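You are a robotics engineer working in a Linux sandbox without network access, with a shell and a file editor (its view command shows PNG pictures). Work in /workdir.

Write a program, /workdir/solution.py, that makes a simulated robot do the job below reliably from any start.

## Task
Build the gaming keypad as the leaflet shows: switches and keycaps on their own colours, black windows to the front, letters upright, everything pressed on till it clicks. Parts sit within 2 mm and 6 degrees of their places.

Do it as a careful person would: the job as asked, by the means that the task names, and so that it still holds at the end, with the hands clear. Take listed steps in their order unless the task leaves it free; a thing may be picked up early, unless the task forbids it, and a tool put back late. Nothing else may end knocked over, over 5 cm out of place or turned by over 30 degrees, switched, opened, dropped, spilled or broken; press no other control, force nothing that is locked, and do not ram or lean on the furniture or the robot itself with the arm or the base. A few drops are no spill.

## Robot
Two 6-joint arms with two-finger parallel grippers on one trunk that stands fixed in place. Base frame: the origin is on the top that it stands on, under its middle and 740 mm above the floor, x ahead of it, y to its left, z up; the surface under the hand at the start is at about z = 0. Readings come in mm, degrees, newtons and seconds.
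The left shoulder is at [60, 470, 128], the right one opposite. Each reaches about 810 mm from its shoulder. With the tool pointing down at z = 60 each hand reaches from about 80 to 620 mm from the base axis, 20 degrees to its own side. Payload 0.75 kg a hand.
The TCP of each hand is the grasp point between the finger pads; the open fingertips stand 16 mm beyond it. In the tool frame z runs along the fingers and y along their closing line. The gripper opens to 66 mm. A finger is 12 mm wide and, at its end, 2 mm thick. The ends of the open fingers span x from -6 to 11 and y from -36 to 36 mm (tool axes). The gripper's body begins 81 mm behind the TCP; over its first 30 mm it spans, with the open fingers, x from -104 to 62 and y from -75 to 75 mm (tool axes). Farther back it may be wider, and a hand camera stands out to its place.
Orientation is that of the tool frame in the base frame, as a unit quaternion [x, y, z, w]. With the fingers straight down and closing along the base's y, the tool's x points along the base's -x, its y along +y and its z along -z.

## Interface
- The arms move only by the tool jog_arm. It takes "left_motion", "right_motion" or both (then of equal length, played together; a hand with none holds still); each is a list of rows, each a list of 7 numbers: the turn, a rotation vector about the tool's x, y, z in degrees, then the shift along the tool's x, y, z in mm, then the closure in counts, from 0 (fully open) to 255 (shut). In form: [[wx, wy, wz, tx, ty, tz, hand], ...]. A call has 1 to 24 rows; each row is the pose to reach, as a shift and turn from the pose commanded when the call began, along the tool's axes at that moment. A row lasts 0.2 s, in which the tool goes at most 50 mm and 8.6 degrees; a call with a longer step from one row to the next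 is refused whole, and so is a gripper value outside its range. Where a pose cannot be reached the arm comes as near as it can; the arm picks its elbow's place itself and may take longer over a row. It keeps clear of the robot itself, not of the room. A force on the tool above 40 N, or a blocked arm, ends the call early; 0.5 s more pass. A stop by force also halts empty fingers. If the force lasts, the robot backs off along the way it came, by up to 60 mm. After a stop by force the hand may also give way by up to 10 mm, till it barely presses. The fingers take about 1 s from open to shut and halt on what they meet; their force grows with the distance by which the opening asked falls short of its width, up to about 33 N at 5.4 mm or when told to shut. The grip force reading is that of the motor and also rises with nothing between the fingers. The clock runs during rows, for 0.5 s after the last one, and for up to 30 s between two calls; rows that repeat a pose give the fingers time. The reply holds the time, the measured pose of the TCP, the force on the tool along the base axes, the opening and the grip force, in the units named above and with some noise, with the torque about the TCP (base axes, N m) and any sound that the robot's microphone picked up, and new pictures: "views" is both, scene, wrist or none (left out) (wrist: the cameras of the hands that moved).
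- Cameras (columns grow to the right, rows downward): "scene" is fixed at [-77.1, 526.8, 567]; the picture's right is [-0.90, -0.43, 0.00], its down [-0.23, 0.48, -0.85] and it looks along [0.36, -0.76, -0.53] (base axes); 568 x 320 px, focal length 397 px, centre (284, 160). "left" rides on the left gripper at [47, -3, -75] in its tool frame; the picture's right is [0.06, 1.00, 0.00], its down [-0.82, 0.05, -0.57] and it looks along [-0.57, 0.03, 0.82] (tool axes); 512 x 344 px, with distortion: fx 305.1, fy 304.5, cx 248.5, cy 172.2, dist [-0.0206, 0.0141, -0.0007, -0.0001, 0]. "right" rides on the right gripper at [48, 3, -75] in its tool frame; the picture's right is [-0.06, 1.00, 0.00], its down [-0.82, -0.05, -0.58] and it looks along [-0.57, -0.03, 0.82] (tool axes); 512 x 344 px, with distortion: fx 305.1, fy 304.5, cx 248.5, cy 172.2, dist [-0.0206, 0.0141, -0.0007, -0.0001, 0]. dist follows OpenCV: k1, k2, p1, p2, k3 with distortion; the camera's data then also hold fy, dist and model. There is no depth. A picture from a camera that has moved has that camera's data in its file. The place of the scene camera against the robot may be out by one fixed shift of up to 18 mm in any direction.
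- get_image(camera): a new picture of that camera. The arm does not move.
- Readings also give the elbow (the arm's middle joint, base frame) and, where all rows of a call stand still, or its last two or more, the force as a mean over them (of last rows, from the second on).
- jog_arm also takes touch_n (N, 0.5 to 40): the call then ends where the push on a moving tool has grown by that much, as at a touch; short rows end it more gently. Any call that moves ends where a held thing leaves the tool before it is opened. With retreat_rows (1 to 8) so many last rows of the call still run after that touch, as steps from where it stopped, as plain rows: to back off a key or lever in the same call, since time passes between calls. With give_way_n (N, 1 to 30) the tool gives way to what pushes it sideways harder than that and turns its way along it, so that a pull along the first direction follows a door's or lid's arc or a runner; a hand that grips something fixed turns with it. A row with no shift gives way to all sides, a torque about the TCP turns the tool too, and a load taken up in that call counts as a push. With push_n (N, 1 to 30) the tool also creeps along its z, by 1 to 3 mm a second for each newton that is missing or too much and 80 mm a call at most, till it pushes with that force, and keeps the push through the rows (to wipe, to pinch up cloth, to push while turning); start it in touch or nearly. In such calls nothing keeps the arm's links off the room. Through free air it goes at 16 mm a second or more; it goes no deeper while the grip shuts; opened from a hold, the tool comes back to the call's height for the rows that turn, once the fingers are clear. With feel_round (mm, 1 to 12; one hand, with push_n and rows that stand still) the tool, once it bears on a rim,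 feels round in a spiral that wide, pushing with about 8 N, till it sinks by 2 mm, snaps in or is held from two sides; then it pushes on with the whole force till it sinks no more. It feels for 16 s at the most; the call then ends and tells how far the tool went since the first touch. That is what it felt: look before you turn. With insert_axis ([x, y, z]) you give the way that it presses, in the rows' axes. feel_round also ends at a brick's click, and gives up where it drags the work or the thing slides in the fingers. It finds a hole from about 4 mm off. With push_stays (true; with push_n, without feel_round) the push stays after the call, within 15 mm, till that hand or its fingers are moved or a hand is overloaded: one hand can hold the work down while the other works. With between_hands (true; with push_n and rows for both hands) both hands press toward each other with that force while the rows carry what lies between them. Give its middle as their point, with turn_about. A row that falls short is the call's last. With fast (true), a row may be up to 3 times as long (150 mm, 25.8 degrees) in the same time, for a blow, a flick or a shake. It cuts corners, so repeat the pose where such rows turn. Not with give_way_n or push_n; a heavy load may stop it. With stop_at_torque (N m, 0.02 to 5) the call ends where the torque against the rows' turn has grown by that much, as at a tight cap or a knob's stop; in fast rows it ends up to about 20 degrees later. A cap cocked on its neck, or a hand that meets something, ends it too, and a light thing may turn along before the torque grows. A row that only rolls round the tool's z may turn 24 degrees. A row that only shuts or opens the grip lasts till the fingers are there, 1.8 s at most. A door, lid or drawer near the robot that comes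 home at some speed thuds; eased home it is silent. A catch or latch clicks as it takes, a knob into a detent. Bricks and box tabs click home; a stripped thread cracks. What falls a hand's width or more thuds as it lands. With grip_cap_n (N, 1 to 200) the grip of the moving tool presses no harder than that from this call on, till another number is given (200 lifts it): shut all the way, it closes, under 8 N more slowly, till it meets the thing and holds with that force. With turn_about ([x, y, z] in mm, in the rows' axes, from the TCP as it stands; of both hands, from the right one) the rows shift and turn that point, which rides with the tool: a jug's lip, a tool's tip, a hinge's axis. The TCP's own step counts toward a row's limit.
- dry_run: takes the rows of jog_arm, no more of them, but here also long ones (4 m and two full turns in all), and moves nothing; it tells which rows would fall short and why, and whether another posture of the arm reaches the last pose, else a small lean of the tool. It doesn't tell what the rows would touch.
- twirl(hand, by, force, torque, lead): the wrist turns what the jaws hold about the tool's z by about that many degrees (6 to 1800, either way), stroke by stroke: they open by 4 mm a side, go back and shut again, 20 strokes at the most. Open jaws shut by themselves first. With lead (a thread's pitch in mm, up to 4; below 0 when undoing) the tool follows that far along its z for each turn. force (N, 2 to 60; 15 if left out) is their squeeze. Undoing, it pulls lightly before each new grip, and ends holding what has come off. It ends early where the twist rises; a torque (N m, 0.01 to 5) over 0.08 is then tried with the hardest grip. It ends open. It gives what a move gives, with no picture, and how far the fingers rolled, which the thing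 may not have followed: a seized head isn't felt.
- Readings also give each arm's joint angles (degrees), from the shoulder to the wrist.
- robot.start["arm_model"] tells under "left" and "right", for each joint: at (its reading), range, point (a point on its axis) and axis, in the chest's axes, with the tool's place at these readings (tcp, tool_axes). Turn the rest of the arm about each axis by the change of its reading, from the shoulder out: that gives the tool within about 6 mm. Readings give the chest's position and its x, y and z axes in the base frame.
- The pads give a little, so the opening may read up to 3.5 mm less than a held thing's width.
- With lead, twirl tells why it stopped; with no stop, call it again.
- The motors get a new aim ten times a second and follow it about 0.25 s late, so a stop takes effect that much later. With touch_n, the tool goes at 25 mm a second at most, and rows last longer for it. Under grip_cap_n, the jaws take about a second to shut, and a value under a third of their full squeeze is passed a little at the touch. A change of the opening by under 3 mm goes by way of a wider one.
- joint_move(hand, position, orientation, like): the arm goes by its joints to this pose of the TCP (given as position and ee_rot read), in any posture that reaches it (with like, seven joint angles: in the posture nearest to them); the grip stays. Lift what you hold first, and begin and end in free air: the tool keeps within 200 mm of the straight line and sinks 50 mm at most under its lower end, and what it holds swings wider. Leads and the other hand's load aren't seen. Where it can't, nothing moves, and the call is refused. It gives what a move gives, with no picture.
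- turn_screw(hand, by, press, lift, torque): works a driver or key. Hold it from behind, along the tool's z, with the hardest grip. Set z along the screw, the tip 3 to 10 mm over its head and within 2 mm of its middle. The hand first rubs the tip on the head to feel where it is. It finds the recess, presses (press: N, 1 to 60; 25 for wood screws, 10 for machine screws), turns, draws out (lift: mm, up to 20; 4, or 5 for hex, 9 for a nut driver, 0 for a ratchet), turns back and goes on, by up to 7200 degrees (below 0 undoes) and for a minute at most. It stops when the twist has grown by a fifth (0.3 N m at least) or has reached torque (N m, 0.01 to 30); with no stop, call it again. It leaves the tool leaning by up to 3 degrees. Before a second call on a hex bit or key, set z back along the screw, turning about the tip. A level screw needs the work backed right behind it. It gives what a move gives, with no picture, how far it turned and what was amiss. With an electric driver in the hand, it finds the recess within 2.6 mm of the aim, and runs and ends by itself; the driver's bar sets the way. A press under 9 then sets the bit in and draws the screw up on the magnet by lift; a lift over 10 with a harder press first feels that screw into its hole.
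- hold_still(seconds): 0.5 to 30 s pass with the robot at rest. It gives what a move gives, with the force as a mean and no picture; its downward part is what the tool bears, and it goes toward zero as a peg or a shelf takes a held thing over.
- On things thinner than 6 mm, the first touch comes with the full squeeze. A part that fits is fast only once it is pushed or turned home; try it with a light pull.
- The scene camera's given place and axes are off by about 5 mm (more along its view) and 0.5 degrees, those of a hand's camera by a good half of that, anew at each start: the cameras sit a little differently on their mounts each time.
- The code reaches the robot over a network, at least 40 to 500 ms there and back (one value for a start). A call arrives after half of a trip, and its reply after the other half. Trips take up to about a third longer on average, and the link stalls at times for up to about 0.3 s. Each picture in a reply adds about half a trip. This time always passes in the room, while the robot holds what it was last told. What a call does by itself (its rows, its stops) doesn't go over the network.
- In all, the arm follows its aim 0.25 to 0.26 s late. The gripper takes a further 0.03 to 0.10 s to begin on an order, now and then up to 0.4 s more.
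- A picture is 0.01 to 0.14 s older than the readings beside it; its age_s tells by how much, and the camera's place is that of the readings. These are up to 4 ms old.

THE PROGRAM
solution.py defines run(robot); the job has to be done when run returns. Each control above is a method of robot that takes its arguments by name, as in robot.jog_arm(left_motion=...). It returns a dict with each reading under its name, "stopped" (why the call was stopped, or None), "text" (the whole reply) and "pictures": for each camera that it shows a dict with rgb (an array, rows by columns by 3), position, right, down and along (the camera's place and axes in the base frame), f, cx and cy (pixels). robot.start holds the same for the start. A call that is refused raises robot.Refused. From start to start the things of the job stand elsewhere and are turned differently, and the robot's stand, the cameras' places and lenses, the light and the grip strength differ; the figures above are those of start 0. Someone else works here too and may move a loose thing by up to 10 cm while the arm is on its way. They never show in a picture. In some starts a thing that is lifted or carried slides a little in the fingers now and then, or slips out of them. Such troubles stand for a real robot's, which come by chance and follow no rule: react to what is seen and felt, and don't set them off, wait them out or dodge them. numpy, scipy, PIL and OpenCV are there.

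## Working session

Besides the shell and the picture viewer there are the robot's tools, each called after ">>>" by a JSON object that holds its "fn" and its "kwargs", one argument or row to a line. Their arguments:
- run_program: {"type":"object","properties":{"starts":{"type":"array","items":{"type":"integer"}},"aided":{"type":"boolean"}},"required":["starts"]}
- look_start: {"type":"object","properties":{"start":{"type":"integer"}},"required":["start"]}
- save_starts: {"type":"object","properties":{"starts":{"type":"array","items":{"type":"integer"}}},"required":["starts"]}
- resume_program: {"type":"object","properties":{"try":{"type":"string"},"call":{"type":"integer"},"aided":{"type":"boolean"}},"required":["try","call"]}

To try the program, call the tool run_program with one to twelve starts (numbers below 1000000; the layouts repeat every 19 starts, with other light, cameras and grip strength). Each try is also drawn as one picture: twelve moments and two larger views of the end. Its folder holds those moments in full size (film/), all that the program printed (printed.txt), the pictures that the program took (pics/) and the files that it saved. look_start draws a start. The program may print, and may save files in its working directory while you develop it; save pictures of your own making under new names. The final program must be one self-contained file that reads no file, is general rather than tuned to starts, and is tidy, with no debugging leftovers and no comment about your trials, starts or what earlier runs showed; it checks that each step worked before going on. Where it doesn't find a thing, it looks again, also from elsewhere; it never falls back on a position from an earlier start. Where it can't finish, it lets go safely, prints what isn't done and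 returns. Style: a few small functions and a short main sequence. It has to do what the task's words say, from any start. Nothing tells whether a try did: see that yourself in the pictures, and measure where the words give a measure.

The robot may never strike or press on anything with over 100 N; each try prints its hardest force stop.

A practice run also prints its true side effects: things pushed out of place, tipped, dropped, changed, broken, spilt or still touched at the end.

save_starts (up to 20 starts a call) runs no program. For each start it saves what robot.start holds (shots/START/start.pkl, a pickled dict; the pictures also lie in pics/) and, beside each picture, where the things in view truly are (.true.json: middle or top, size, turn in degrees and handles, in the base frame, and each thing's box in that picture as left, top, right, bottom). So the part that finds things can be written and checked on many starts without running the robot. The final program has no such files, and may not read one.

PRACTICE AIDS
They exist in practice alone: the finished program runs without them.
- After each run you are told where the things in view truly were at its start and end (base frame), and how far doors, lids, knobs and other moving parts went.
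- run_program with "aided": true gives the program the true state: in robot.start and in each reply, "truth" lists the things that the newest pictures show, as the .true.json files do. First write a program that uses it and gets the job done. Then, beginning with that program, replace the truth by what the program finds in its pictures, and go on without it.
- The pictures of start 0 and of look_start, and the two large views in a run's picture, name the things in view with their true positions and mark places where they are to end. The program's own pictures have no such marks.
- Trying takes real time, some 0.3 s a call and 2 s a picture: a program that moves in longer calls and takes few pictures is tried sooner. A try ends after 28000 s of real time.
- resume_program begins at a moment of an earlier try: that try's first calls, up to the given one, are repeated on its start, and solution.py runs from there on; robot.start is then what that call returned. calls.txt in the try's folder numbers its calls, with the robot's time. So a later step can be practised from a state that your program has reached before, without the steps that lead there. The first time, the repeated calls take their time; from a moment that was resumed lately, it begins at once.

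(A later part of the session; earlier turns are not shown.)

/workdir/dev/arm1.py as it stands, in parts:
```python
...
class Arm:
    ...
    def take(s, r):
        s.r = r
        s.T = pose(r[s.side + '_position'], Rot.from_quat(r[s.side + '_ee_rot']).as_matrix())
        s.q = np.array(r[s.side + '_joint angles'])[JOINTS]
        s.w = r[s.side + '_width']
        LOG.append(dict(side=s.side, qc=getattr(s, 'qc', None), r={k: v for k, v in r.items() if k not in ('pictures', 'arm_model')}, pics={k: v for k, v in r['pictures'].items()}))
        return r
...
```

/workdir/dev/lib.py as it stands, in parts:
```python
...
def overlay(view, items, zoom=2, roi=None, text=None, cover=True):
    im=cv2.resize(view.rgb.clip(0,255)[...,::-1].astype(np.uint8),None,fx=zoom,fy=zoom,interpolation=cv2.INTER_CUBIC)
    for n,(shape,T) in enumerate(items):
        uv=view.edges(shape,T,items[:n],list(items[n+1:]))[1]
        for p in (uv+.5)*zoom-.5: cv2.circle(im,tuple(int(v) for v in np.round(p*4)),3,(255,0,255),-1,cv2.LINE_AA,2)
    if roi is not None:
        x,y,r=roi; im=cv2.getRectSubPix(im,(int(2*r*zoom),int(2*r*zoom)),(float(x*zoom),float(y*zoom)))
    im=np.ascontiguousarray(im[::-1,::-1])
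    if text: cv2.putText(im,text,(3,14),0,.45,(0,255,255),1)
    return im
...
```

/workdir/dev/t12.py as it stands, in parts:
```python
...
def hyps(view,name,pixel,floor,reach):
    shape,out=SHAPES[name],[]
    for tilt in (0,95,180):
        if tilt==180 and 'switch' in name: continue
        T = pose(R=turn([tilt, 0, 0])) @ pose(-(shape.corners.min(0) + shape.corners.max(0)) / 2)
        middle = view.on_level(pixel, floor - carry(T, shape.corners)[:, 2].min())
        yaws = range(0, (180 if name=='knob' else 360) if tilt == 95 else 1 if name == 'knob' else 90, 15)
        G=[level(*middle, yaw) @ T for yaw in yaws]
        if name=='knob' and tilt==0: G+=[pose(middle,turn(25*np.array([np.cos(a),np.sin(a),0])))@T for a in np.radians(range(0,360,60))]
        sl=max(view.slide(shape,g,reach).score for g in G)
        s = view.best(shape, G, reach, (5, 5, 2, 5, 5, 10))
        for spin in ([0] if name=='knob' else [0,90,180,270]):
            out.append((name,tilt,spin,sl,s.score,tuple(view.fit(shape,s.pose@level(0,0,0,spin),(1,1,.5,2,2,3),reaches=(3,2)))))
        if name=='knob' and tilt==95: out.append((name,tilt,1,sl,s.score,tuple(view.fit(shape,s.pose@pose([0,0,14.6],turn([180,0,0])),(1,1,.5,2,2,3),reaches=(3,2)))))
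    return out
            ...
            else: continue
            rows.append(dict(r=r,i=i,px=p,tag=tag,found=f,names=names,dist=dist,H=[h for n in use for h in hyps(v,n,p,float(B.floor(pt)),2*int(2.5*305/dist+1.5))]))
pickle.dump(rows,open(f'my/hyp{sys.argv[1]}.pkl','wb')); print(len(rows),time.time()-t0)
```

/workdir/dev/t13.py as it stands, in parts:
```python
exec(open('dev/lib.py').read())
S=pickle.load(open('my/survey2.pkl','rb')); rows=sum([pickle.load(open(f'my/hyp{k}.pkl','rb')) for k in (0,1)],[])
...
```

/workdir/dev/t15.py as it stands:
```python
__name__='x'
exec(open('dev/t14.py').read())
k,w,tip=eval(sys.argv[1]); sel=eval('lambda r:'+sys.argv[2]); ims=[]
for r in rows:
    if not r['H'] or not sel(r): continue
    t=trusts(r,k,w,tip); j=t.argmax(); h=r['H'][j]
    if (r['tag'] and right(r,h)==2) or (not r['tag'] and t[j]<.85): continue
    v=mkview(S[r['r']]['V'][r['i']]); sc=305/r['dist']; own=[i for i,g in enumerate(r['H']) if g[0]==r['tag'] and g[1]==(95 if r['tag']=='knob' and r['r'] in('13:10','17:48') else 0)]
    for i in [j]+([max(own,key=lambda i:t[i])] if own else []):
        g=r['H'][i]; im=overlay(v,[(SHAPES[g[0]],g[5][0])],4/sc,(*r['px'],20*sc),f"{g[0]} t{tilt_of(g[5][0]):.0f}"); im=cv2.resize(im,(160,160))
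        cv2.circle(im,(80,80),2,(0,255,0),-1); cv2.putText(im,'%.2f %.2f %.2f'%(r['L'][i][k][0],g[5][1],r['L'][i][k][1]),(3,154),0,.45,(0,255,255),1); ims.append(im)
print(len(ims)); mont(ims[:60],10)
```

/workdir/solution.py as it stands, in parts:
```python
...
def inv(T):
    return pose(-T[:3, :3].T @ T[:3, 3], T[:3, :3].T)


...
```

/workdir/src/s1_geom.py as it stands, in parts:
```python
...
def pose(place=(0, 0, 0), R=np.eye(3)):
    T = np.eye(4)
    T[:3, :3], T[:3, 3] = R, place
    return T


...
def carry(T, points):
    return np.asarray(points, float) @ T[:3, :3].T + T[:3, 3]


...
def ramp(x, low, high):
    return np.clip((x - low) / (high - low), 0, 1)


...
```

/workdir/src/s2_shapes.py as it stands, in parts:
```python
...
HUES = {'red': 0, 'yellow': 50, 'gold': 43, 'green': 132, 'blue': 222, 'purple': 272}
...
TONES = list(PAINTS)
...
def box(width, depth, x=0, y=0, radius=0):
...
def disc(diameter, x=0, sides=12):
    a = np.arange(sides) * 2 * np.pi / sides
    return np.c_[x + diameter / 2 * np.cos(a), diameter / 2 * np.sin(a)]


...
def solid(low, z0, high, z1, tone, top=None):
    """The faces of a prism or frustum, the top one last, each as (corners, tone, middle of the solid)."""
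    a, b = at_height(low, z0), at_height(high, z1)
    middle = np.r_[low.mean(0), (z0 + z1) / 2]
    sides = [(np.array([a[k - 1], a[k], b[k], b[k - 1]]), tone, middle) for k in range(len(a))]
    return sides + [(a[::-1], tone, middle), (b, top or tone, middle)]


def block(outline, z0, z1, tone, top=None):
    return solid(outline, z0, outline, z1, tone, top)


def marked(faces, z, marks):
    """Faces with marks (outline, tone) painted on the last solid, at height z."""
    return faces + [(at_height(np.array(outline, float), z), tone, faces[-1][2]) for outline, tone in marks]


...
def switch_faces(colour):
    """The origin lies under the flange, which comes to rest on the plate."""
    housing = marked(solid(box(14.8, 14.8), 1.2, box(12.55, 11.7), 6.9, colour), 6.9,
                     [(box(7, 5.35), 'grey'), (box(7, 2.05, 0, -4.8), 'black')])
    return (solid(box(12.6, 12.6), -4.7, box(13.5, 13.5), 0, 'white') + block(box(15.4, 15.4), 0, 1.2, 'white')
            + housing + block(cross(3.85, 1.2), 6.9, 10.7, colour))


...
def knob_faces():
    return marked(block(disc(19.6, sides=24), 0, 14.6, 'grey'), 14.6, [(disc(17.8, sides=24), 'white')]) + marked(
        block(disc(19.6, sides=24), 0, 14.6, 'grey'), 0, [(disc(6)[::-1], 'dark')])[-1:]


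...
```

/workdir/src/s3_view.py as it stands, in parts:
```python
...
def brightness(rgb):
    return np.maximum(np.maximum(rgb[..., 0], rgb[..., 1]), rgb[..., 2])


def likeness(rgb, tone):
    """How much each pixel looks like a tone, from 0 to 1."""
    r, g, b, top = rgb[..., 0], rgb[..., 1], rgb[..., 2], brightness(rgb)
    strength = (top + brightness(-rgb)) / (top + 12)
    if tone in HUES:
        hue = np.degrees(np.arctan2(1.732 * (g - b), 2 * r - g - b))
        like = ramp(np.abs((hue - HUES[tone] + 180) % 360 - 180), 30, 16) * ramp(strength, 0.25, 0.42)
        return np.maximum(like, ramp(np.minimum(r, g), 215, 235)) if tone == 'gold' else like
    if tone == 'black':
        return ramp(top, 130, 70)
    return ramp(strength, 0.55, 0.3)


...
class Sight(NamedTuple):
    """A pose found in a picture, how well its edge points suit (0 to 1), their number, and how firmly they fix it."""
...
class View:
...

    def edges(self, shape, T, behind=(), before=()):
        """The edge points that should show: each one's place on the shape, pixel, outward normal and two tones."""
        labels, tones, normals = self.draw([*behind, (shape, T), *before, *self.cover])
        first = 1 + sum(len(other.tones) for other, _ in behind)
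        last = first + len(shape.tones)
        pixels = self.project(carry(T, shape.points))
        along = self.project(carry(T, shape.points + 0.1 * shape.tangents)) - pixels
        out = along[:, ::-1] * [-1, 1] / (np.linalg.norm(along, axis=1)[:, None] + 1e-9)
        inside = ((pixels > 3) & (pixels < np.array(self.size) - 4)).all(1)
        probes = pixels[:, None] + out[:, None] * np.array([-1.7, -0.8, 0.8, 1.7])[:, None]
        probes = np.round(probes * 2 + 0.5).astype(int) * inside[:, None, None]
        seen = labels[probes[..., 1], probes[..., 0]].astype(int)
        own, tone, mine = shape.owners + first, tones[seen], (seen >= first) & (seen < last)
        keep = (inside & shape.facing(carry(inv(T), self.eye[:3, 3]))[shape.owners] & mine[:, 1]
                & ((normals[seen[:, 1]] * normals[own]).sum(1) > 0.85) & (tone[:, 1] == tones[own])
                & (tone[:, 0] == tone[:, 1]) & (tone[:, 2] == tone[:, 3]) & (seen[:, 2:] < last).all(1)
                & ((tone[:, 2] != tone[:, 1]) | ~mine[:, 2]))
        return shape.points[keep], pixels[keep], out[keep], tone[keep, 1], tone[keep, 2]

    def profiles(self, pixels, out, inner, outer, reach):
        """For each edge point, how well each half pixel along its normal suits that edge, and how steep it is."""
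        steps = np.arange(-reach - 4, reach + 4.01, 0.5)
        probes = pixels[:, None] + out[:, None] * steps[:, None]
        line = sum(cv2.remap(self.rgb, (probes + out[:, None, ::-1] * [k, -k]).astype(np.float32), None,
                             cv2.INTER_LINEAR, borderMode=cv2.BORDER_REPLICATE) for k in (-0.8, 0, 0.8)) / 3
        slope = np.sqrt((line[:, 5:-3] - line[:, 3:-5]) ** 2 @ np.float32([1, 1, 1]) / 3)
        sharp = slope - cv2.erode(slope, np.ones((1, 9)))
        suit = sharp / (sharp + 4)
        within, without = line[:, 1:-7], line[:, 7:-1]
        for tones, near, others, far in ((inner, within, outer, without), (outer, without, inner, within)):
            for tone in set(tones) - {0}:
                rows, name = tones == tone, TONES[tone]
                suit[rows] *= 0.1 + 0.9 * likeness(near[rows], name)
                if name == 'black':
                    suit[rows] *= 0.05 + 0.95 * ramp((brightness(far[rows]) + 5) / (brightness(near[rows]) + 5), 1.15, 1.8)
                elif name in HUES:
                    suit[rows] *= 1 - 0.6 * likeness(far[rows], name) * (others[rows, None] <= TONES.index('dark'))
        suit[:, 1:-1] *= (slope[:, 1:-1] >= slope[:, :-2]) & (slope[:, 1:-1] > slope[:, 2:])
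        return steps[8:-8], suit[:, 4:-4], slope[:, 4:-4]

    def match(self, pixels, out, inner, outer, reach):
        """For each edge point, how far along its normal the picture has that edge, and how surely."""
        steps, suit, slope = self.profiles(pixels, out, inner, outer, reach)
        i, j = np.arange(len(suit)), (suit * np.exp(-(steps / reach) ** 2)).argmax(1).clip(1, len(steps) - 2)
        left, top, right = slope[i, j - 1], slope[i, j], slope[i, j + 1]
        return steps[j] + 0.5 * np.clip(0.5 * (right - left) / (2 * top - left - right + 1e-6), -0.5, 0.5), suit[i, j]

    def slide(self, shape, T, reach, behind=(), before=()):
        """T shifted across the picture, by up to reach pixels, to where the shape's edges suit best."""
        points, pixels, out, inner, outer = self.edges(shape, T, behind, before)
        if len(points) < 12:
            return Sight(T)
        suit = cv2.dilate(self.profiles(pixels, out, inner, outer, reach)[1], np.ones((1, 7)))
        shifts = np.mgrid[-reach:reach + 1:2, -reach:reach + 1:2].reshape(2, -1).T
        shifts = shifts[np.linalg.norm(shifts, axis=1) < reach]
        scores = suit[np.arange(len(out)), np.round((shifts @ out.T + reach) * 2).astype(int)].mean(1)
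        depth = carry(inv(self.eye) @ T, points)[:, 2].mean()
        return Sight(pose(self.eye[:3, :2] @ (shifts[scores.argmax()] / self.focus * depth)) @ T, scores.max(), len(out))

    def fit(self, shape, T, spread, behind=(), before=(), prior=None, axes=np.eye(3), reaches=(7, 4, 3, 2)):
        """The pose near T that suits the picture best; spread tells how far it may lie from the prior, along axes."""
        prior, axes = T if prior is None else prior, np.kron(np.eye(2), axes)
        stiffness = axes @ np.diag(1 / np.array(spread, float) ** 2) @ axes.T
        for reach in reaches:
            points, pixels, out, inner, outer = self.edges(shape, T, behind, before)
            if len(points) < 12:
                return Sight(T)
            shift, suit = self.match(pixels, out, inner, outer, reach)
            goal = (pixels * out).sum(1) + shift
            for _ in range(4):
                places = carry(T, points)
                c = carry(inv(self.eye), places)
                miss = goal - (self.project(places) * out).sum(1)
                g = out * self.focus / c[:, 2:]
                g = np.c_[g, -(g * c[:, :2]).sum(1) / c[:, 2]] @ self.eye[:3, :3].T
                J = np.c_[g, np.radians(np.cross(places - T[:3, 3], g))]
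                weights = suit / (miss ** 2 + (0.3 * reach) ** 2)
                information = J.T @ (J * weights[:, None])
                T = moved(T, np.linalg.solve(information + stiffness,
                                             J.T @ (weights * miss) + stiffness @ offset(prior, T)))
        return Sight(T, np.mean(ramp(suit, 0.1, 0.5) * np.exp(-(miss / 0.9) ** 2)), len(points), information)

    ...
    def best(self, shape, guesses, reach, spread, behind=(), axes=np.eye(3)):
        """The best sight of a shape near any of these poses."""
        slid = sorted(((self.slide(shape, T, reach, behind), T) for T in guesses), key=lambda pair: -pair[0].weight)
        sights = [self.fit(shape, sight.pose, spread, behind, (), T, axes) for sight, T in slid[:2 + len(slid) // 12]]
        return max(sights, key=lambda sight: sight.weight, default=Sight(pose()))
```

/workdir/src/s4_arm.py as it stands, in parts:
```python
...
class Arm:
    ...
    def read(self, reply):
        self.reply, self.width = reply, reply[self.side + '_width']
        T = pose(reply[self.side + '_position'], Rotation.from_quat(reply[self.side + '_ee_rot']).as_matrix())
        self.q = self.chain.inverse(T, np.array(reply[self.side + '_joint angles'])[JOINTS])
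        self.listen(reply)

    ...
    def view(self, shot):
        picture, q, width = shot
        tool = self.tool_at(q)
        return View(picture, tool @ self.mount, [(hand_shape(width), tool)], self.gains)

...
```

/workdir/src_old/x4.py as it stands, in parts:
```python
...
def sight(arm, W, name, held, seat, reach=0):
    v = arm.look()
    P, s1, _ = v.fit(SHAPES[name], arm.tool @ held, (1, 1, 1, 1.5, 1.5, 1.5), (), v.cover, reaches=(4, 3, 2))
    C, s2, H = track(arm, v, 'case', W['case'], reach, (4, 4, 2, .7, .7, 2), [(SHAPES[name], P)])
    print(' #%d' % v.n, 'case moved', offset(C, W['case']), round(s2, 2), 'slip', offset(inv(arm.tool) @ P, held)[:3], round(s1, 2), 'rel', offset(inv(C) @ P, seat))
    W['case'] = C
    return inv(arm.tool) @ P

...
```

View /workdir/my/m.png

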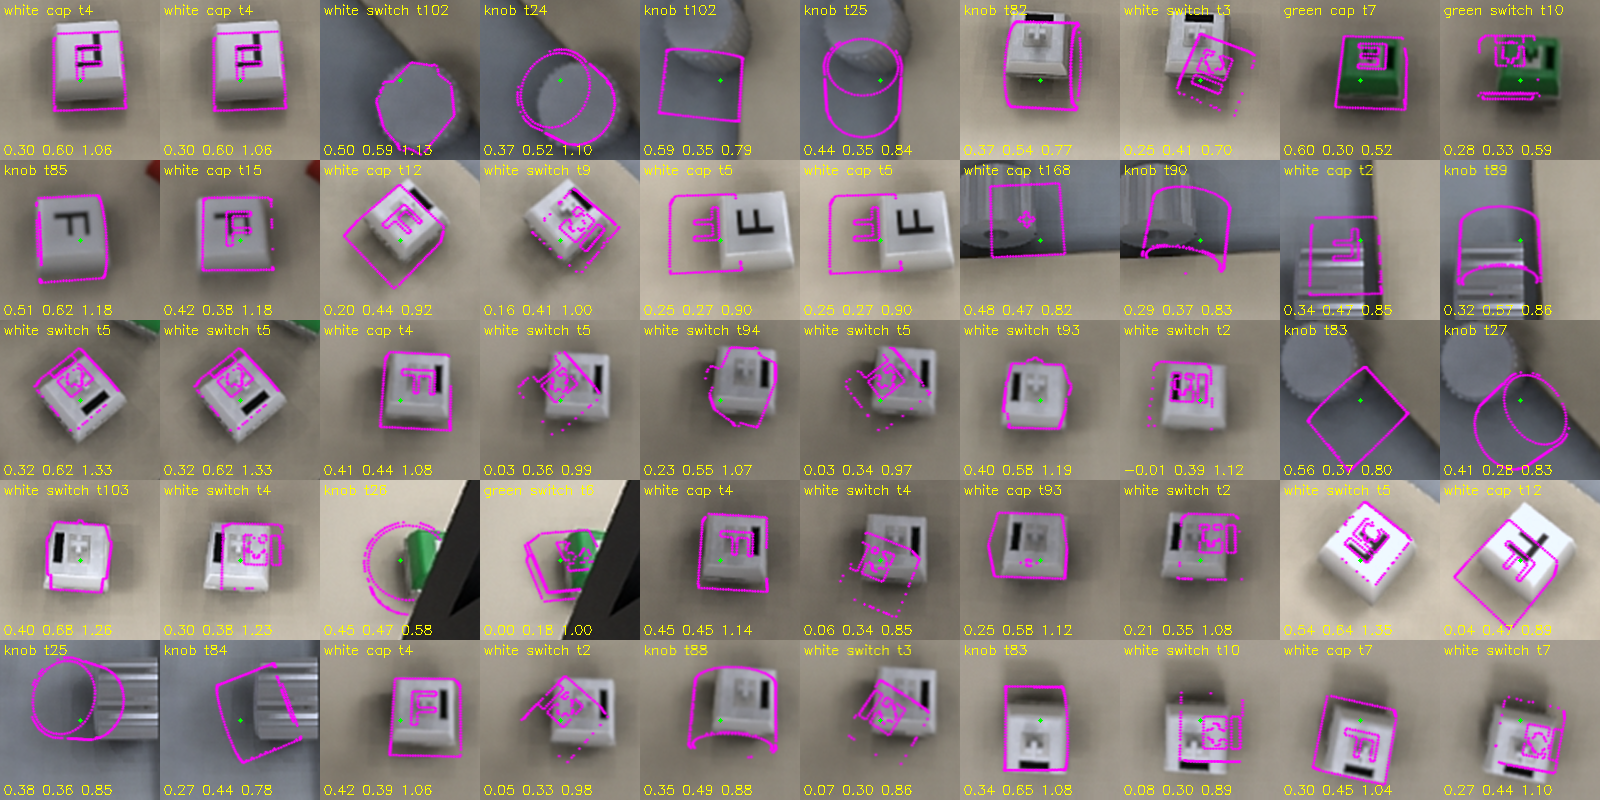

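```bash
cd /workdir; python3 - <<'E'
p='src/s2_shapes.py'; s=open(p).read()
s=s.replace("solid(box(14.8, 14.8), 1.2,","solid(box(15.1, 15.1), 1.2,").replace("block(box(15.4, 15.4), 0, 1.2, 'white')","block(box(15.1, 15.1), 0, 1.2, 'white')")
s=s.replace("""    return marked(block(disc(19.6, sides=24), 0, 14.6, 'grey'), 14.6, [(disc(17.8, sides=24), 'white')]) + marked(
        block(disc(19.6, sides=24), 0, 14.6, 'grey'), 0, [(disc(6)[::-1], 'dark')])[-1:]
""","""    body = block(disc(19.6, sides=24), 0, 13.8, 'grey')[:-1]
    top = solid(disc(19.6, sides=24), 13.8, disc(18.4, sides=24), 14.6, 'grey', 'white')
    return marked(body + top, 0, [(disc(6)[::-1], 'dark')])
""")
open(p,'w').write(s)
p='src/s3_view.py'; s=open(p).read()
s=s.replace("""& (tone[:, 0] == tone[:, 1]) & (tone[:, 2] == tone[:, 3]) & (seen""","""& (tone[:, 0] == tone[:, 1]) & (seen""")
s=s.replace("tone[keep, 1], tone[keep, 2]\n","tone[keep, 1], (tone[:, 2] * (tone[:, 2] == tone[:, 3]))[keep]\n")
a=s.index("    def profiles("); b=s.index("    def fit(self")
s=s[:a]+'''    def match(self, pixels, out, inner, outer, reach):
        """For each edge point, how far along its normal the picture has an edge of its tones, and how surely."""
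        steps = np.arange(-reach - 4, reach + 4.01, 0.5)
        probes = pixels[:, None] + out[:, None] * steps[:, None]
        line = sum(cv2.remap(self.rgb, (probes + out[:, None, ::-1] * [k, -k]).astype(np.float32), None,
                             cv2.INTER_LINEAR, borderMode=cv2.BORDER_REPLICATE) for k in (-0.8, 0, 0.8)) / 3
        slope = magnitude(line[:, 5:-3] - line[:, 3:-5])
        suit = clearness(slope, np.ones((1, 9)))
        within, without = line[:, 1:-7], line[:, 7:-1]
        for tones, near, others, far in ((inner, within, outer, without), (outer, without, inner, within)):
            for tone in set(tones) - {0}:
                rows, name = tones == tone, TONES[tone]
                suit[rows] *= 0.1 + 0.9 * likeness(near[rows], name)
                if name == 'black':
                    suit[rows] *= 0.05 + 0.95 * ramp((brightness(far[rows]) + 5) / (brightness(near[rows]) + 5), 1.15, 1.8)
                elif name in HUES:
                    suit[rows] *= 1 - 0.6 * likeness(far[rows], name) * (others[rows, None] <= TONES.index('dark'))
        suit[:, 1:-1] *= (slope[:, 1:-1] >= slope[:, :-2]) & (slope[:, 1:-1] > slope[:, 2:])
        i, j = np.arange(len(suit)), (suit * np.exp(-(steps[4:-4] / reach) ** 2))[:, 4:-4].argmax(1) + 4
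        left, top, right = slope[i, j - 1], slope[i, j], slope[i, j + 1]
        return steps[j + 4] + np.clip(0.25 * (right - left) / (2 * top - left - right + 1e-6), -0.25, 0.25), suit[i, j]

    @cached_property
    def ridges(self):
        """For eight directions, how clearly the picture has an edge across each at or next to each pixel."""
        dx, dy = (cv2.Sobel(self.smooth, cv2.CV_32F, k, 1 - k) / 8 for k in (1, 0))
        slopes = np.array([magnitude(dx * np.cos(a) + dy * np.sin(a)) for a in np.float32(np.arange(8) * np.pi / 8)])
        steepest = slopes.max(0) + 1e-3
        clear = clearness(steepest, np.ones((5, 5))) * (steepest / cv2.dilate(steepest, np.ones((3, 3)))) ** 4 * self.open
        return np.array([cv2.GaussianBlur(cv2.dilate(clear * ramp(slope / steepest, 0.85, 0.96), np.ones((3, 3))), (0, 0), 0.8)
                         for slope in slopes])

    def slide(self, shape, T, reach, behind=()):
        """T shifted across the picture, by up to reach pixels, to where the shape's edges suit best."""
        points, pixels, out, _, _ = self.edges(shape, T, behind)
        if len(points) < 12:
            return Sight(T)
        shifts = np.mgrid[-reach:reach + 1:2, -reach:reach + 1:2].reshape(2, -1)
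        shifts = shifts[:, np.hypot(*shifts) <= reach]
        bins = np.round(np.arctan2(out[:, 1], out[:, 0]) * 8 / np.pi).astype(int) % 8
        cells = (bins * self.size[1] + np.round(pixels[:, 1]).astype(int)) * self.size[0] + np.round(pixels[:, 0]).astype(int)
        scores = self.ridges.take(cells + (shifts[1] * self.size[0] + shifts[0])[:, None], mode='clip').mean(1)
        depth = carry(inv(self.eye) @ T, points)[:, 2].mean()
        return Sight(pose(self.eye[:3, :2] @ (shifts[:, scores.argmax()] / self.focus * depth)) @ T, scores.max(), len(out))

'''+s[b:]
s=s.replace('''def likeness(''','''def magnitude(rgb):
    return np.sqrt(rgb ** 2 @ np.float32([1, 1, 1]) / 3)


def clearness(slope, kernel):
    """How clearly a slope stands out from the gentlest near it, from 0 to 1."""
    sharp = slope - cv2.erode(slope, kernel)
    return sharp / (sharp + 4)


def likeness(''')
s=s.replace("behind=(), before=(), prior=None","behind=(), prior=None").replace("self.edges(shape, T, behind, before)","self.edges(shape, T, behind)").replace("def edges(self, shape, T, behind=(), before=()):","def edges(self, shape, T, behind=()):").replace("(shape, T), *before, *self.cover]","(shape, T), *self.cover]")
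s=s.replace("""key=lambda pair: -pair[0].weight)
        sights = [self.fit(shape, sight.pose, spread, behind, (), T, axes) for sight, T in slid[:2 + len(slid) // 12]]""","""key=lambda pair: -pair[0].score * pair[0].count ** 0.25)
        sights = [self.fit(shape, sight.pose, spread, behind, T, axes, (4, 3, 2)) for sight, T in slid[:2 + len(slid) // 12]]""")
open(p,'w').write(s)
p='dev/lib.py'; s=open(p).read()
s=s.replace("uv=view.edges(shape,T,items[:n],list(items[n+1:]))[1]","keep=view.cover; view.cover=list(items[n+1:])+keep; uv=view.edges(shape,T,items[:n])[1]; view.cover=keep")
open(p,'w').write(s)
p='dev/t12.py'; s=open(p).read()
s=s.replace("else 1 if name == 'knob' else 90, 15)","else 1 if name == 'knob' else 90 if tilt else 360, 15)").replace("2*int(2.5*305/dist+1.5)","2*int(6*305/dist)").replace("sl=max(view.slide(shape,g,reach).score for g in G)","sl=view.slide(shape,view.best(shape, G, reach, (5, 5, 2, 5, 5, 10)).pose,2).score if 0 else 0")
open(p,'w').write(s)
E
cat > dev/hyp.sh <<'E'
export OMP_NUM_THREADS=1 OPENBLAS_NUM_THREADS=1; cd /workdir
python3 dev/t12.py 0 > my/o1.txt 2>&1 & python3 dev/t12.py 1 > my/o2.txt 2>&1; wait; tail -qn 3 my/o1.txt my/o2.txt
python3 dev/t13.py 0 "$1" & python3 dev/t13.py 1 "$1"; wait; python3 dev/t14.py "[(.4,.1)]"
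E
bash dev/hyp.sh "[dict(ink=(0,0)),dict(keep=.3,noise=3,ink=(0,1),tint=1,fine=.4),dict(keep=.3,noise=3,ink=(0,0),fine=.4),dict(keep=.3,noise=3,ink=(1,1),tint=1,fine=.4)]"; python3 dev/t15.py "1,.4,.1" "r['tag']"
```

```text
350 247.54009985923767
342 246.36462712287903
{'ink': (0, 0)}
0 0.4 0.1 0/0/25 1.04 | 6/0/66 0.93 | 0/0/18 1.15 | 14/2/73 0.93 | 4/0/26 0.88 | 9/0/54 0.98 | 0/0/31 0.99 | 9/7/118 1.08 false [0.91 1.04 1.33]
{'keep': 0.3, 'noise': 3, 'ink': (0, 1), 'tint': 1, 'fine': 0.4}
1 0.4 0.1 0/0/25 1.10 | 3/1/66 0.90 | 0/0/18 1.19 | 11/1/73 0.90 | 5/0/26 0.81 | 9/0/54 0.91 | 0/0/31 0.94 | 8/5/118 0.98 false [0.81 0.92 1.34]
{'keep': 0.3, 'noise': 3, 'ink': (0, 0), 'fine': 0.4}
2 0.4 0.1 0/0/25 1.10 | 3/0/66 0.87 | 0/0/18 1.18 | 13/2/73 0.83 | 4/0/26 0.76 | 9/0/54 0.91 | 0/0/31 0.94 | 8/5/118 0.98 false [0.77 0.91 1.33]
{'keep': 0.3, 'noise': 3, 'ink': (1, 1), 'tint': 1, 'fine': 0.4}
3 0.4 0.1 0/0/25 1.10 | 3/0/66 0.96 | 0/0/18 1.19 | 9/3/73 0.85 | 5/0/26 0.81 | 10/0/54 0.93 | 0/0/31 0.95 | 8/8/118 1.04 false [0.83 0.93 1.34]
white switch not spotted [('17:42', 19)] not named 0
white cap not spotted [] not named 0
knob not spotted [('17:49', 19), ('17:46', 1), ('17:49', 16), ('14:27', 0), ('17:48', 16)] not named 0
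86
```

View /workdir/my/m.png

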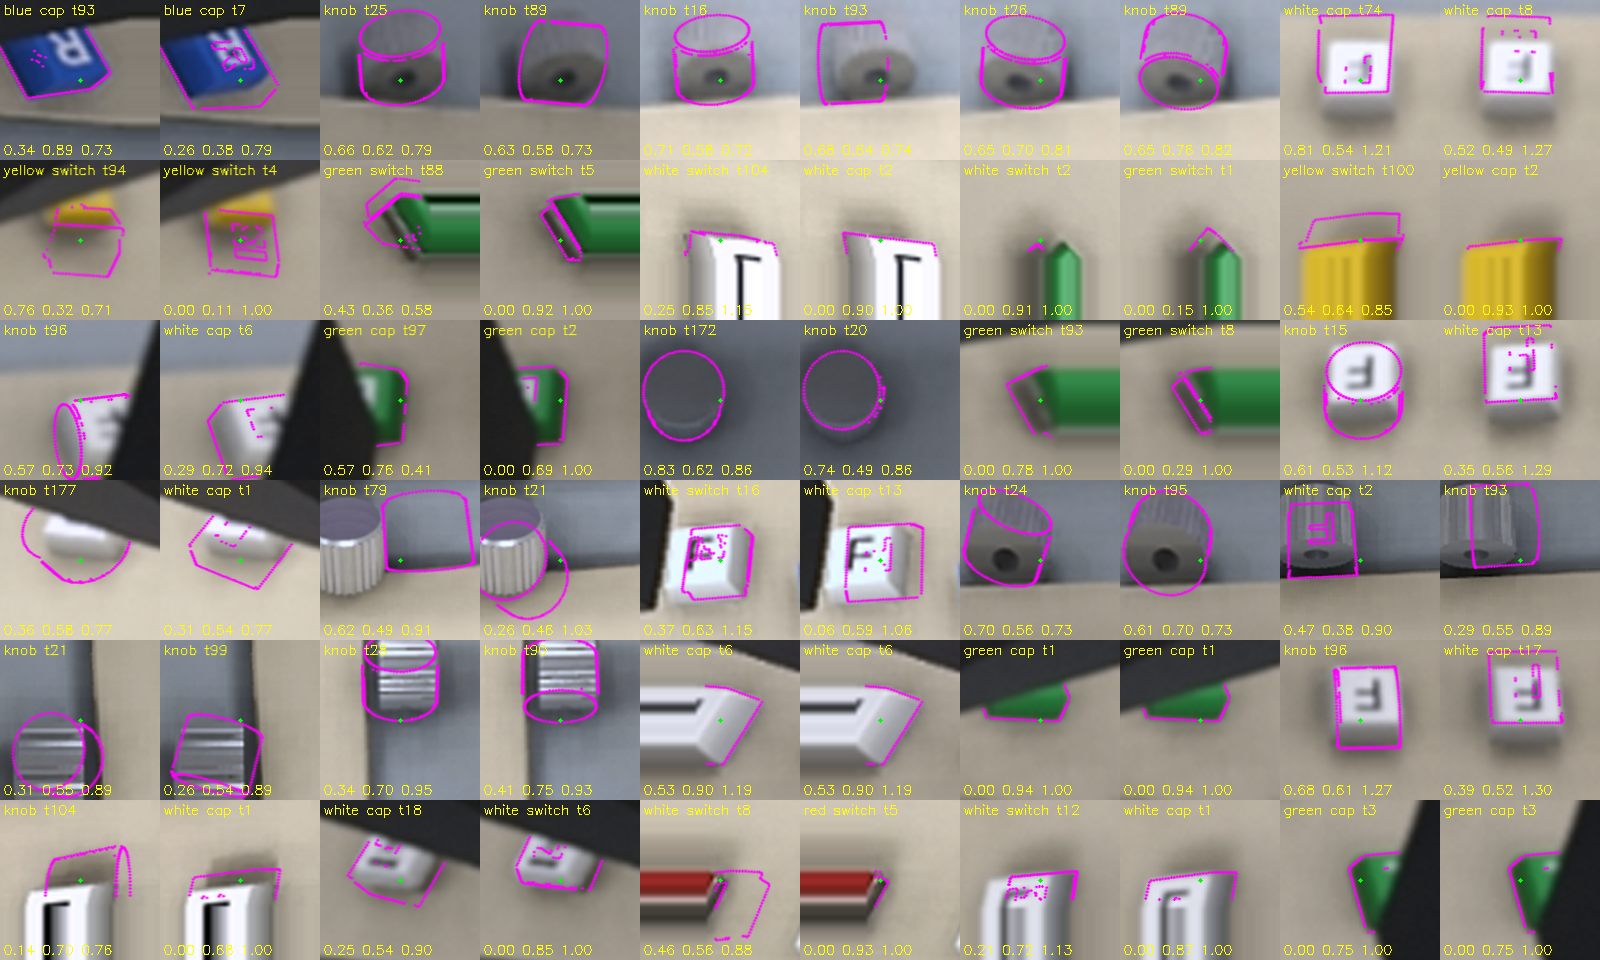

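```bash
cd /workdir; cat dev/b.sh; wc -l src/*.py; cat src/s0_head.py src/s1_geom.py src/s2_shapes.py
```

```text
#!/bin/bash
/workdir/dev/build.sh s0_head.py s1_geom.py s2_shapes.py s3_view.py s4_arm.py s5_find.py s6_plan.py s7_act.py "$@"
   75 src/dbg.py
   16 src/s0_head.py
   65 src/s1_geom.py
  181 src/s2_shapes.py
  244 src/s3_view.py
  217 src/s4_arm.py
  226 src/s5_find.py
  154 src/s6_plan.py
  201 src/s7_act.py
   20 src/x5.py
 1399 total
"""Builds the gaming keypad: switches, keycaps, top frame and volume knob, in the leaflet's order.

Poses are 4 x 4 matrices in the base frame (mm, degrees). A part's own axes have x along the
row of keys (red to knob), y to the back and z up.
"""
from functools import cached_property
from itertools import islice, product
from typing import NamedTuple

import cv2
import numpy as np
from scipy.optimize import least_squares
from scipy.spatial import cKDTree
from scipy.spatial.transform import Rotation


# ---------------------------------------------------------------- poses

def turn(vector):
    return cv2.Rodrigues(np.radians(np.asarray(vector, float)))[0]


def turn_of(R):
    return np.degrees(cv2.Rodrigues(R)[0].ravel())


def pose(place=(0, 0, 0), R=np.eye(3)):
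    T = np.eye(4)
    T[:3, :3], T[:3, 3] = R, place
    return T


def level(x, y, z, yaw=0):
    return pose([x, y, z], turn([0, 0, yaw]))


def inv(T):
    return pose(-T[:3, :3].T @ T[:3, 3], T[:3, :3].T)


def carry(T, points):
    return np.asarray(points, float) @ T[:3, :3].T + T[:3, 3]


def moved(T, step):
    """T shifted by step[:3] and turned about its own origin by step[3:], both in base axes."""
    return pose(T[:3, 3] + step[:3], turn(step[3:]) @ T[:3, :3])


def offset(A, B):
    """The step that takes B to A."""
    return np.concatenate([A[:3, 3] - B[:3, 3], turn_of(A[:3, :3] @ B[:3, :3].T)])


def raised(T, height):
    return pose([0, 0, height]) @ T


def yaw_of(T):
    return np.degrees(np.arctan2(T[1, 0] - T[0, 1], T[0, 0] + T[1, 1]))


def tilt_of(T):
    return np.degrees(np.arccos(np.clip(T[2, 2], -1, 1)))


def apart(A, B):
    return np.linalg.norm(A[:2, 3] - B[:2, 3])


def wrapped(angle):
    return (angle + 180) % 360 - 180


def ramp(x, low, high):
    return np.clip((x - low) / (high - low), 0, 1)


DOWN = pose(R=np.diag([-1.0, 1.0, -1.0]))


# ---------------------------------------------------------------- the kit

COLOURS = ['red', 'yellow', 'green', 'blue', 'white']
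HUES = {'red': 0, 'yellow': 50, 'gold': 43, 'green': 132, 'blue': 222, 'purple': 272}
PAINTS = {'any': (0, 0, 0), 'black': (40, 40, 40), 'white': (215, 215, 220), 'grey': (175, 175, 185), 'dark': (60, 60, 60),
          'red': (190, 42, 40), 'yellow': (225, 190, 35), 'gold': (200, 160, 60), 'green': (42, 150, 65),
          'blue': (42, 88, 200), 'purple': (115, 55, 175)}
TONES = list(PAINTS)
KEY_X = {colour: -50.1 + 19.05 * k for k, colour in enumerate(COLOURS)}
SHAFT_X = 50.0
CASE = np.array([131.2, 46.6])
BOARD = np.array([480.0, 160.0])
LETTERS = {
    'red': [[(-1.4, 4.3), (-3, 3.2), (-3.5, 2), (-3.5, -0.2), (-2.5, -1.8), (-0.8, -2.6), (0.5, -4.2), (2.5, -4.2),
             (2.7, -3.5), (1.4, -3), (1.2, -2.5), (2.2, -1.9), (3.2, -0.6), (3.4, 1.5), (3, 3), (1.9, 4), (0.3, 4.5)],
            [(-1.7, 2.2), (-1.8, 0.1), (-1.3, -0.8), (0, -1.3), (1.4, -0.5), (1.7, 1.5), (1, 2.8), (-0.6, 3.2)]],
    'yellow': [[(-4.4, 3.1), (-2.7, -3.3), (-1.4, -3.3), (0, 1.4), (1.4, -3.3), (2.7, -3.3), (4.4, 3.1), (3.2, 3.1),
                (2.1, -1.8), (0.7, 3.1), (-0.7, 3.1), (-2.1, -1.8), (-3.2, 3.1)]],
    'green': [[(-3.6, -4.3), (3.5, -4.3), (3.5, -2.8), (-1.7, -2.8), (-1.7, -0.6), (2.8, -0.6), (2.8, 0.85),
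               (-1.7, 0.85), (-1.7, 3), (3.2, 3), (3.2, 4.4), (-3.6, 4.4)]],
    'blue': [[(-3.9, 4.3), (-3.9, -4.4), (-2.1, -4.4), (-2.1, -1.2), (0, -1.2), (2, -4.4), (3.9, -4.4), (1.9, -0.8),
              (3.6, 1), (3.2, 3.2), (1.3, 4.3)],
             [(-2.1, 0.4), (0.6, 0.4), (1.7, 1.1), (1.7, 2), (1.1, 2.7), (-2.1, 2.9)]],
    'white': [[(3, 4.1), (-3, 4.1), (-3, -4.1), (-1.5, -4.1), (-1.5, -1), (2.9, -1), (2.9, 0.15), (-1.5, 0.15),
               (-1.5, 3), (3, 3)]],
}


class Kind(NamedTuple):
    """How a kind of part is held and seated. Heights are in the part's own axes."""
    width: float    # between the pads
    middle: float   # height of the point that is gripped
    tip: float      # height of the fingertips
    seat: float     # height over the plate when it is home
    clear: float    # height over its seat at which it touches nothing


KINDS = {'case': Kind(46.6, -5, -8.5, 0, 0), 'switch': Kind(15.2, 3.5, 2.3, 0, 8), 'cap': Kind(18, 4.6, 1.5, 7.4, 8),
         'frame': Kind(47.8, 4, 1.8, 0, 20), 'knob': Kind(19.6, 7.3, 4, 8.2, 12)}
ORDER = [f'{colour} {kind}' for kind in ('switch', 'cap') for colour in COLOURS] + ['frame', 'knob']


def kind_of(name):
    return KINDS[name.split()[-1]]


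def seat_of(name):
    """A part's place in the axes of the case."""
    return pose([{**KEY_X, 'frame': 0, 'knob': SHAFT_X}[name.split()[0]], 0, kind_of(name).seat])


def box(width, depth, x=0, y=0, radius=0):
    corners = []
    for k, (sx, sy) in enumerate([(1, 1), (-1, 1), (-1, -1), (1, -1)]):
        for a in np.radians(90 * k + np.array([0, 30, 60, 90] if radius else [0])):
            corners.append([x + sx * (width / 2 - radius) + radius * np.cos(a),
                            y + sy * (depth / 2 - radius) + radius * np.sin(a)])
    return np.array(corners)


def disc(diameter, x=0, sides=12):
    a = np.arange(sides) * 2 * np.pi / sides
    return np.c_[x + diameter / 2 * np.cos(a), diameter / 2 * np.sin(a)]


def at_height(outline, z):
    return np.c_[outline, np.full(len(outline), z)]


def solid(low, z0, high, z1, tone, top=None):
    """The faces of a prism or frustum, the top one last, each as (corners, tone, middle of the solid)."""
    a, b = at_height(low, z0), at_height(high, z1)
    middle = np.r_[low.mean(0), (z0 + z1) / 2]
    sides = [(np.array([a[k - 1], a[k], b[k], b[k - 1]]), tone, middle) for k in range(len(a))]
    return sides + [(a[::-1], tone, middle), (b, top or tone, middle)]


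def block(outline, z0, z1, tone, top=None):
    return solid(outline, z0, outline, z1, tone, top)


def marked(faces, z, marks):
    """Faces with marks (outline, tone) painted on the last solid, at height z."""
    return faces + [(at_height(np.array(outline, float), z), tone, faces[-1][2]) for outline, tone in marks]


def cross(span, bar):
    arm = np.array([[span, -bar], [span, bar], [bar, bar]]) / 2
    return np.vstack([arm @ turn([0, 0, 90 * k])[:2, :2].T for k in range(4)])


def case_faces():
    """The origin lies on top of the plate."""
    faces = marked(block(box(*CASE, radius=5), -16.5, 0, 'dark', 'gold'), 0,
                   [mark for colour, x in KEY_X.items()
                    for mark in ((box(14.4, 14.4, x), 'any'), (box(14, 9, x, -15.55), colour))])
    faces += [(np.insert(box(10.1, 5.2, x, -7.6), 1, -24, axis=1), colour, faces[0][2]) for colour, x in KEY_X.items()]
    return faces + block(disc(9.1, SHAFT_X), 0, 6, 'grey') + block(disc(6, SHAFT_X), 6, 17.2, 'grey')


def switch_faces(colour):
    """The origin lies under the flange, which comes to rest on the plate."""
    housing = marked(solid(box(15.1, 15.1), 1.2, box(12.55, 11.7), 6.9, colour), 6.9,
                     [(box(7, 5.35), 'grey'), (box(7, 2.05, 0, -4.8), 'black')])
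    return (solid(box(12.6, 12.6), -4.7, box(13.5, 13.5), 0, 'white') + block(box(15.1, 15.1), 0, 1.2, 'white')
            + housing + block(cross(3.85, 1.2), 6.9, 10.7, colour))


def cap_faces(colour):
    ink = 'black' if colour in ('yellow', 'white') else 'white'
    faces = marked(solid(box(18, 18), 0, box(15.4, 15.4), 9.2, colour), 10, zip(LETTERS[colour], (ink, colour)))
    return marked(faces, 0, [(cross(3.9, 1)[::-1], 'black')])


def frame_faces():
    outer, window = box(131.7, 47.8, radius=4), box(95.9, 19.3, -12.1)
    ring = np.vstack([outer, outer[:1], window[:1], window[::-1]])
    return marked(block(ring, 0, 7.5, 'purple'), 7.5, [(disc(10.6, SHAFT_X), 'any')])


def knob_faces():
    body = block(disc(19.6, sides=24), 0, 13.8, 'grey')[:-1]
    top = solid(disc(19.6, sides=24), 13.8, disc(18.4, sides=24), 14.6, 'grey', 'white')
    return marked(body + top, 0, [(disc(6)[::-1], 'dark')])


def finger_faces(width, whole):
    """The fingers as a hand's camera sees them: their ends, or (whole) all that they hide."""
    outline = np.array([[8.5, 0.5, 16.8], [-1.15, -0.1, 15.2], [-13.7, 3.26, -20.6], [15.9, 17.3, -20.6]])
    if whole:
        outline = np.vstack([outline[:2], [[-27.5, 6.96, -60], [-30, 120, -60], [20, 120, -40], [18.1, 22.3, -31.8]]])
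    return [(((outline + [0, width / 2, 0]) * [1, side, 1])[::side], 'black', np.zeros(3)) for side in (1, -1)]


class Shape:
    """Flat faces, with points spaced along their edges."""

    def __init__(self, faces, spacing=1.0):
        self.faces, outlines = faces, [face[0] for face in faces]
        self.corners = np.vstack(outlines)
        ends = np.cumsum([0] + [len(outline) for outline in outlines])
        self.spans = list(map(slice, ends, ends[1:]))
        self.tones = np.array([TONES.index(face[1]) for face in faces])
        self.middles = np.array([face[2] for face in faces])
        self.anchors = np.array([outline[0] for outline in outlines])
        following = np.vstack([np.roll(outline, -1, 0) for outline in outlines])
        self.normals = np.add.reduceat(np.cross(self.corners, following), ends[:-1])
        self.normals /= np.linalg.norm(self.normals, axis=1)[:, None]
        edges = following - self.corners
        lengths = np.linalg.norm(edges, axis=1)
        counts = np.round(lengths / spacing).astype(int)
        k = np.repeat(np.arange(len(edges)), counts)
        share = np.concatenate([(np.arange(n) + 0.5) / n for n in counts if n])
        self.points = self.corners[k] + edges[k] * share[:, None]
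        self.tangents = edges[k] / lengths[k, None]
        self.owners = np.searchsorted(ends[1:], k, side='right')

    def facing(self, eye):
        return ((eye - self.anchors) * self.normals).sum(1) > 0


def keypad_shape(parts):
    """The case with these parts on it."""
    faces = case_faces()
    for name in parts:
        seat = seat_of(name)
        faces += [(carry(seat, corners), tone, carry(seat, middle)) for corners, tone, middle in SHAPES[name].faces]
    return Shape(faces, 1.2)


def hand_shape(width):
    shape = Shape(finger_faces(width, True), 20)
    shape.normals[:], shape.anchors[:] = [0, 0, -1], 0
    return shape


SHAPES = {'case': keypad_shape([]), 'frame': Shape(frame_faces(), 1.5), 'knob': Shape(knob_faces(), 0.7),
          **{colour + ' switch': Shape(switch_faces(colour), 0.7) for colour in COLOURS},
          **{colour + ' cap': Shape(cap_faces(colour), 0.7) for colour in COLOURS}}
```

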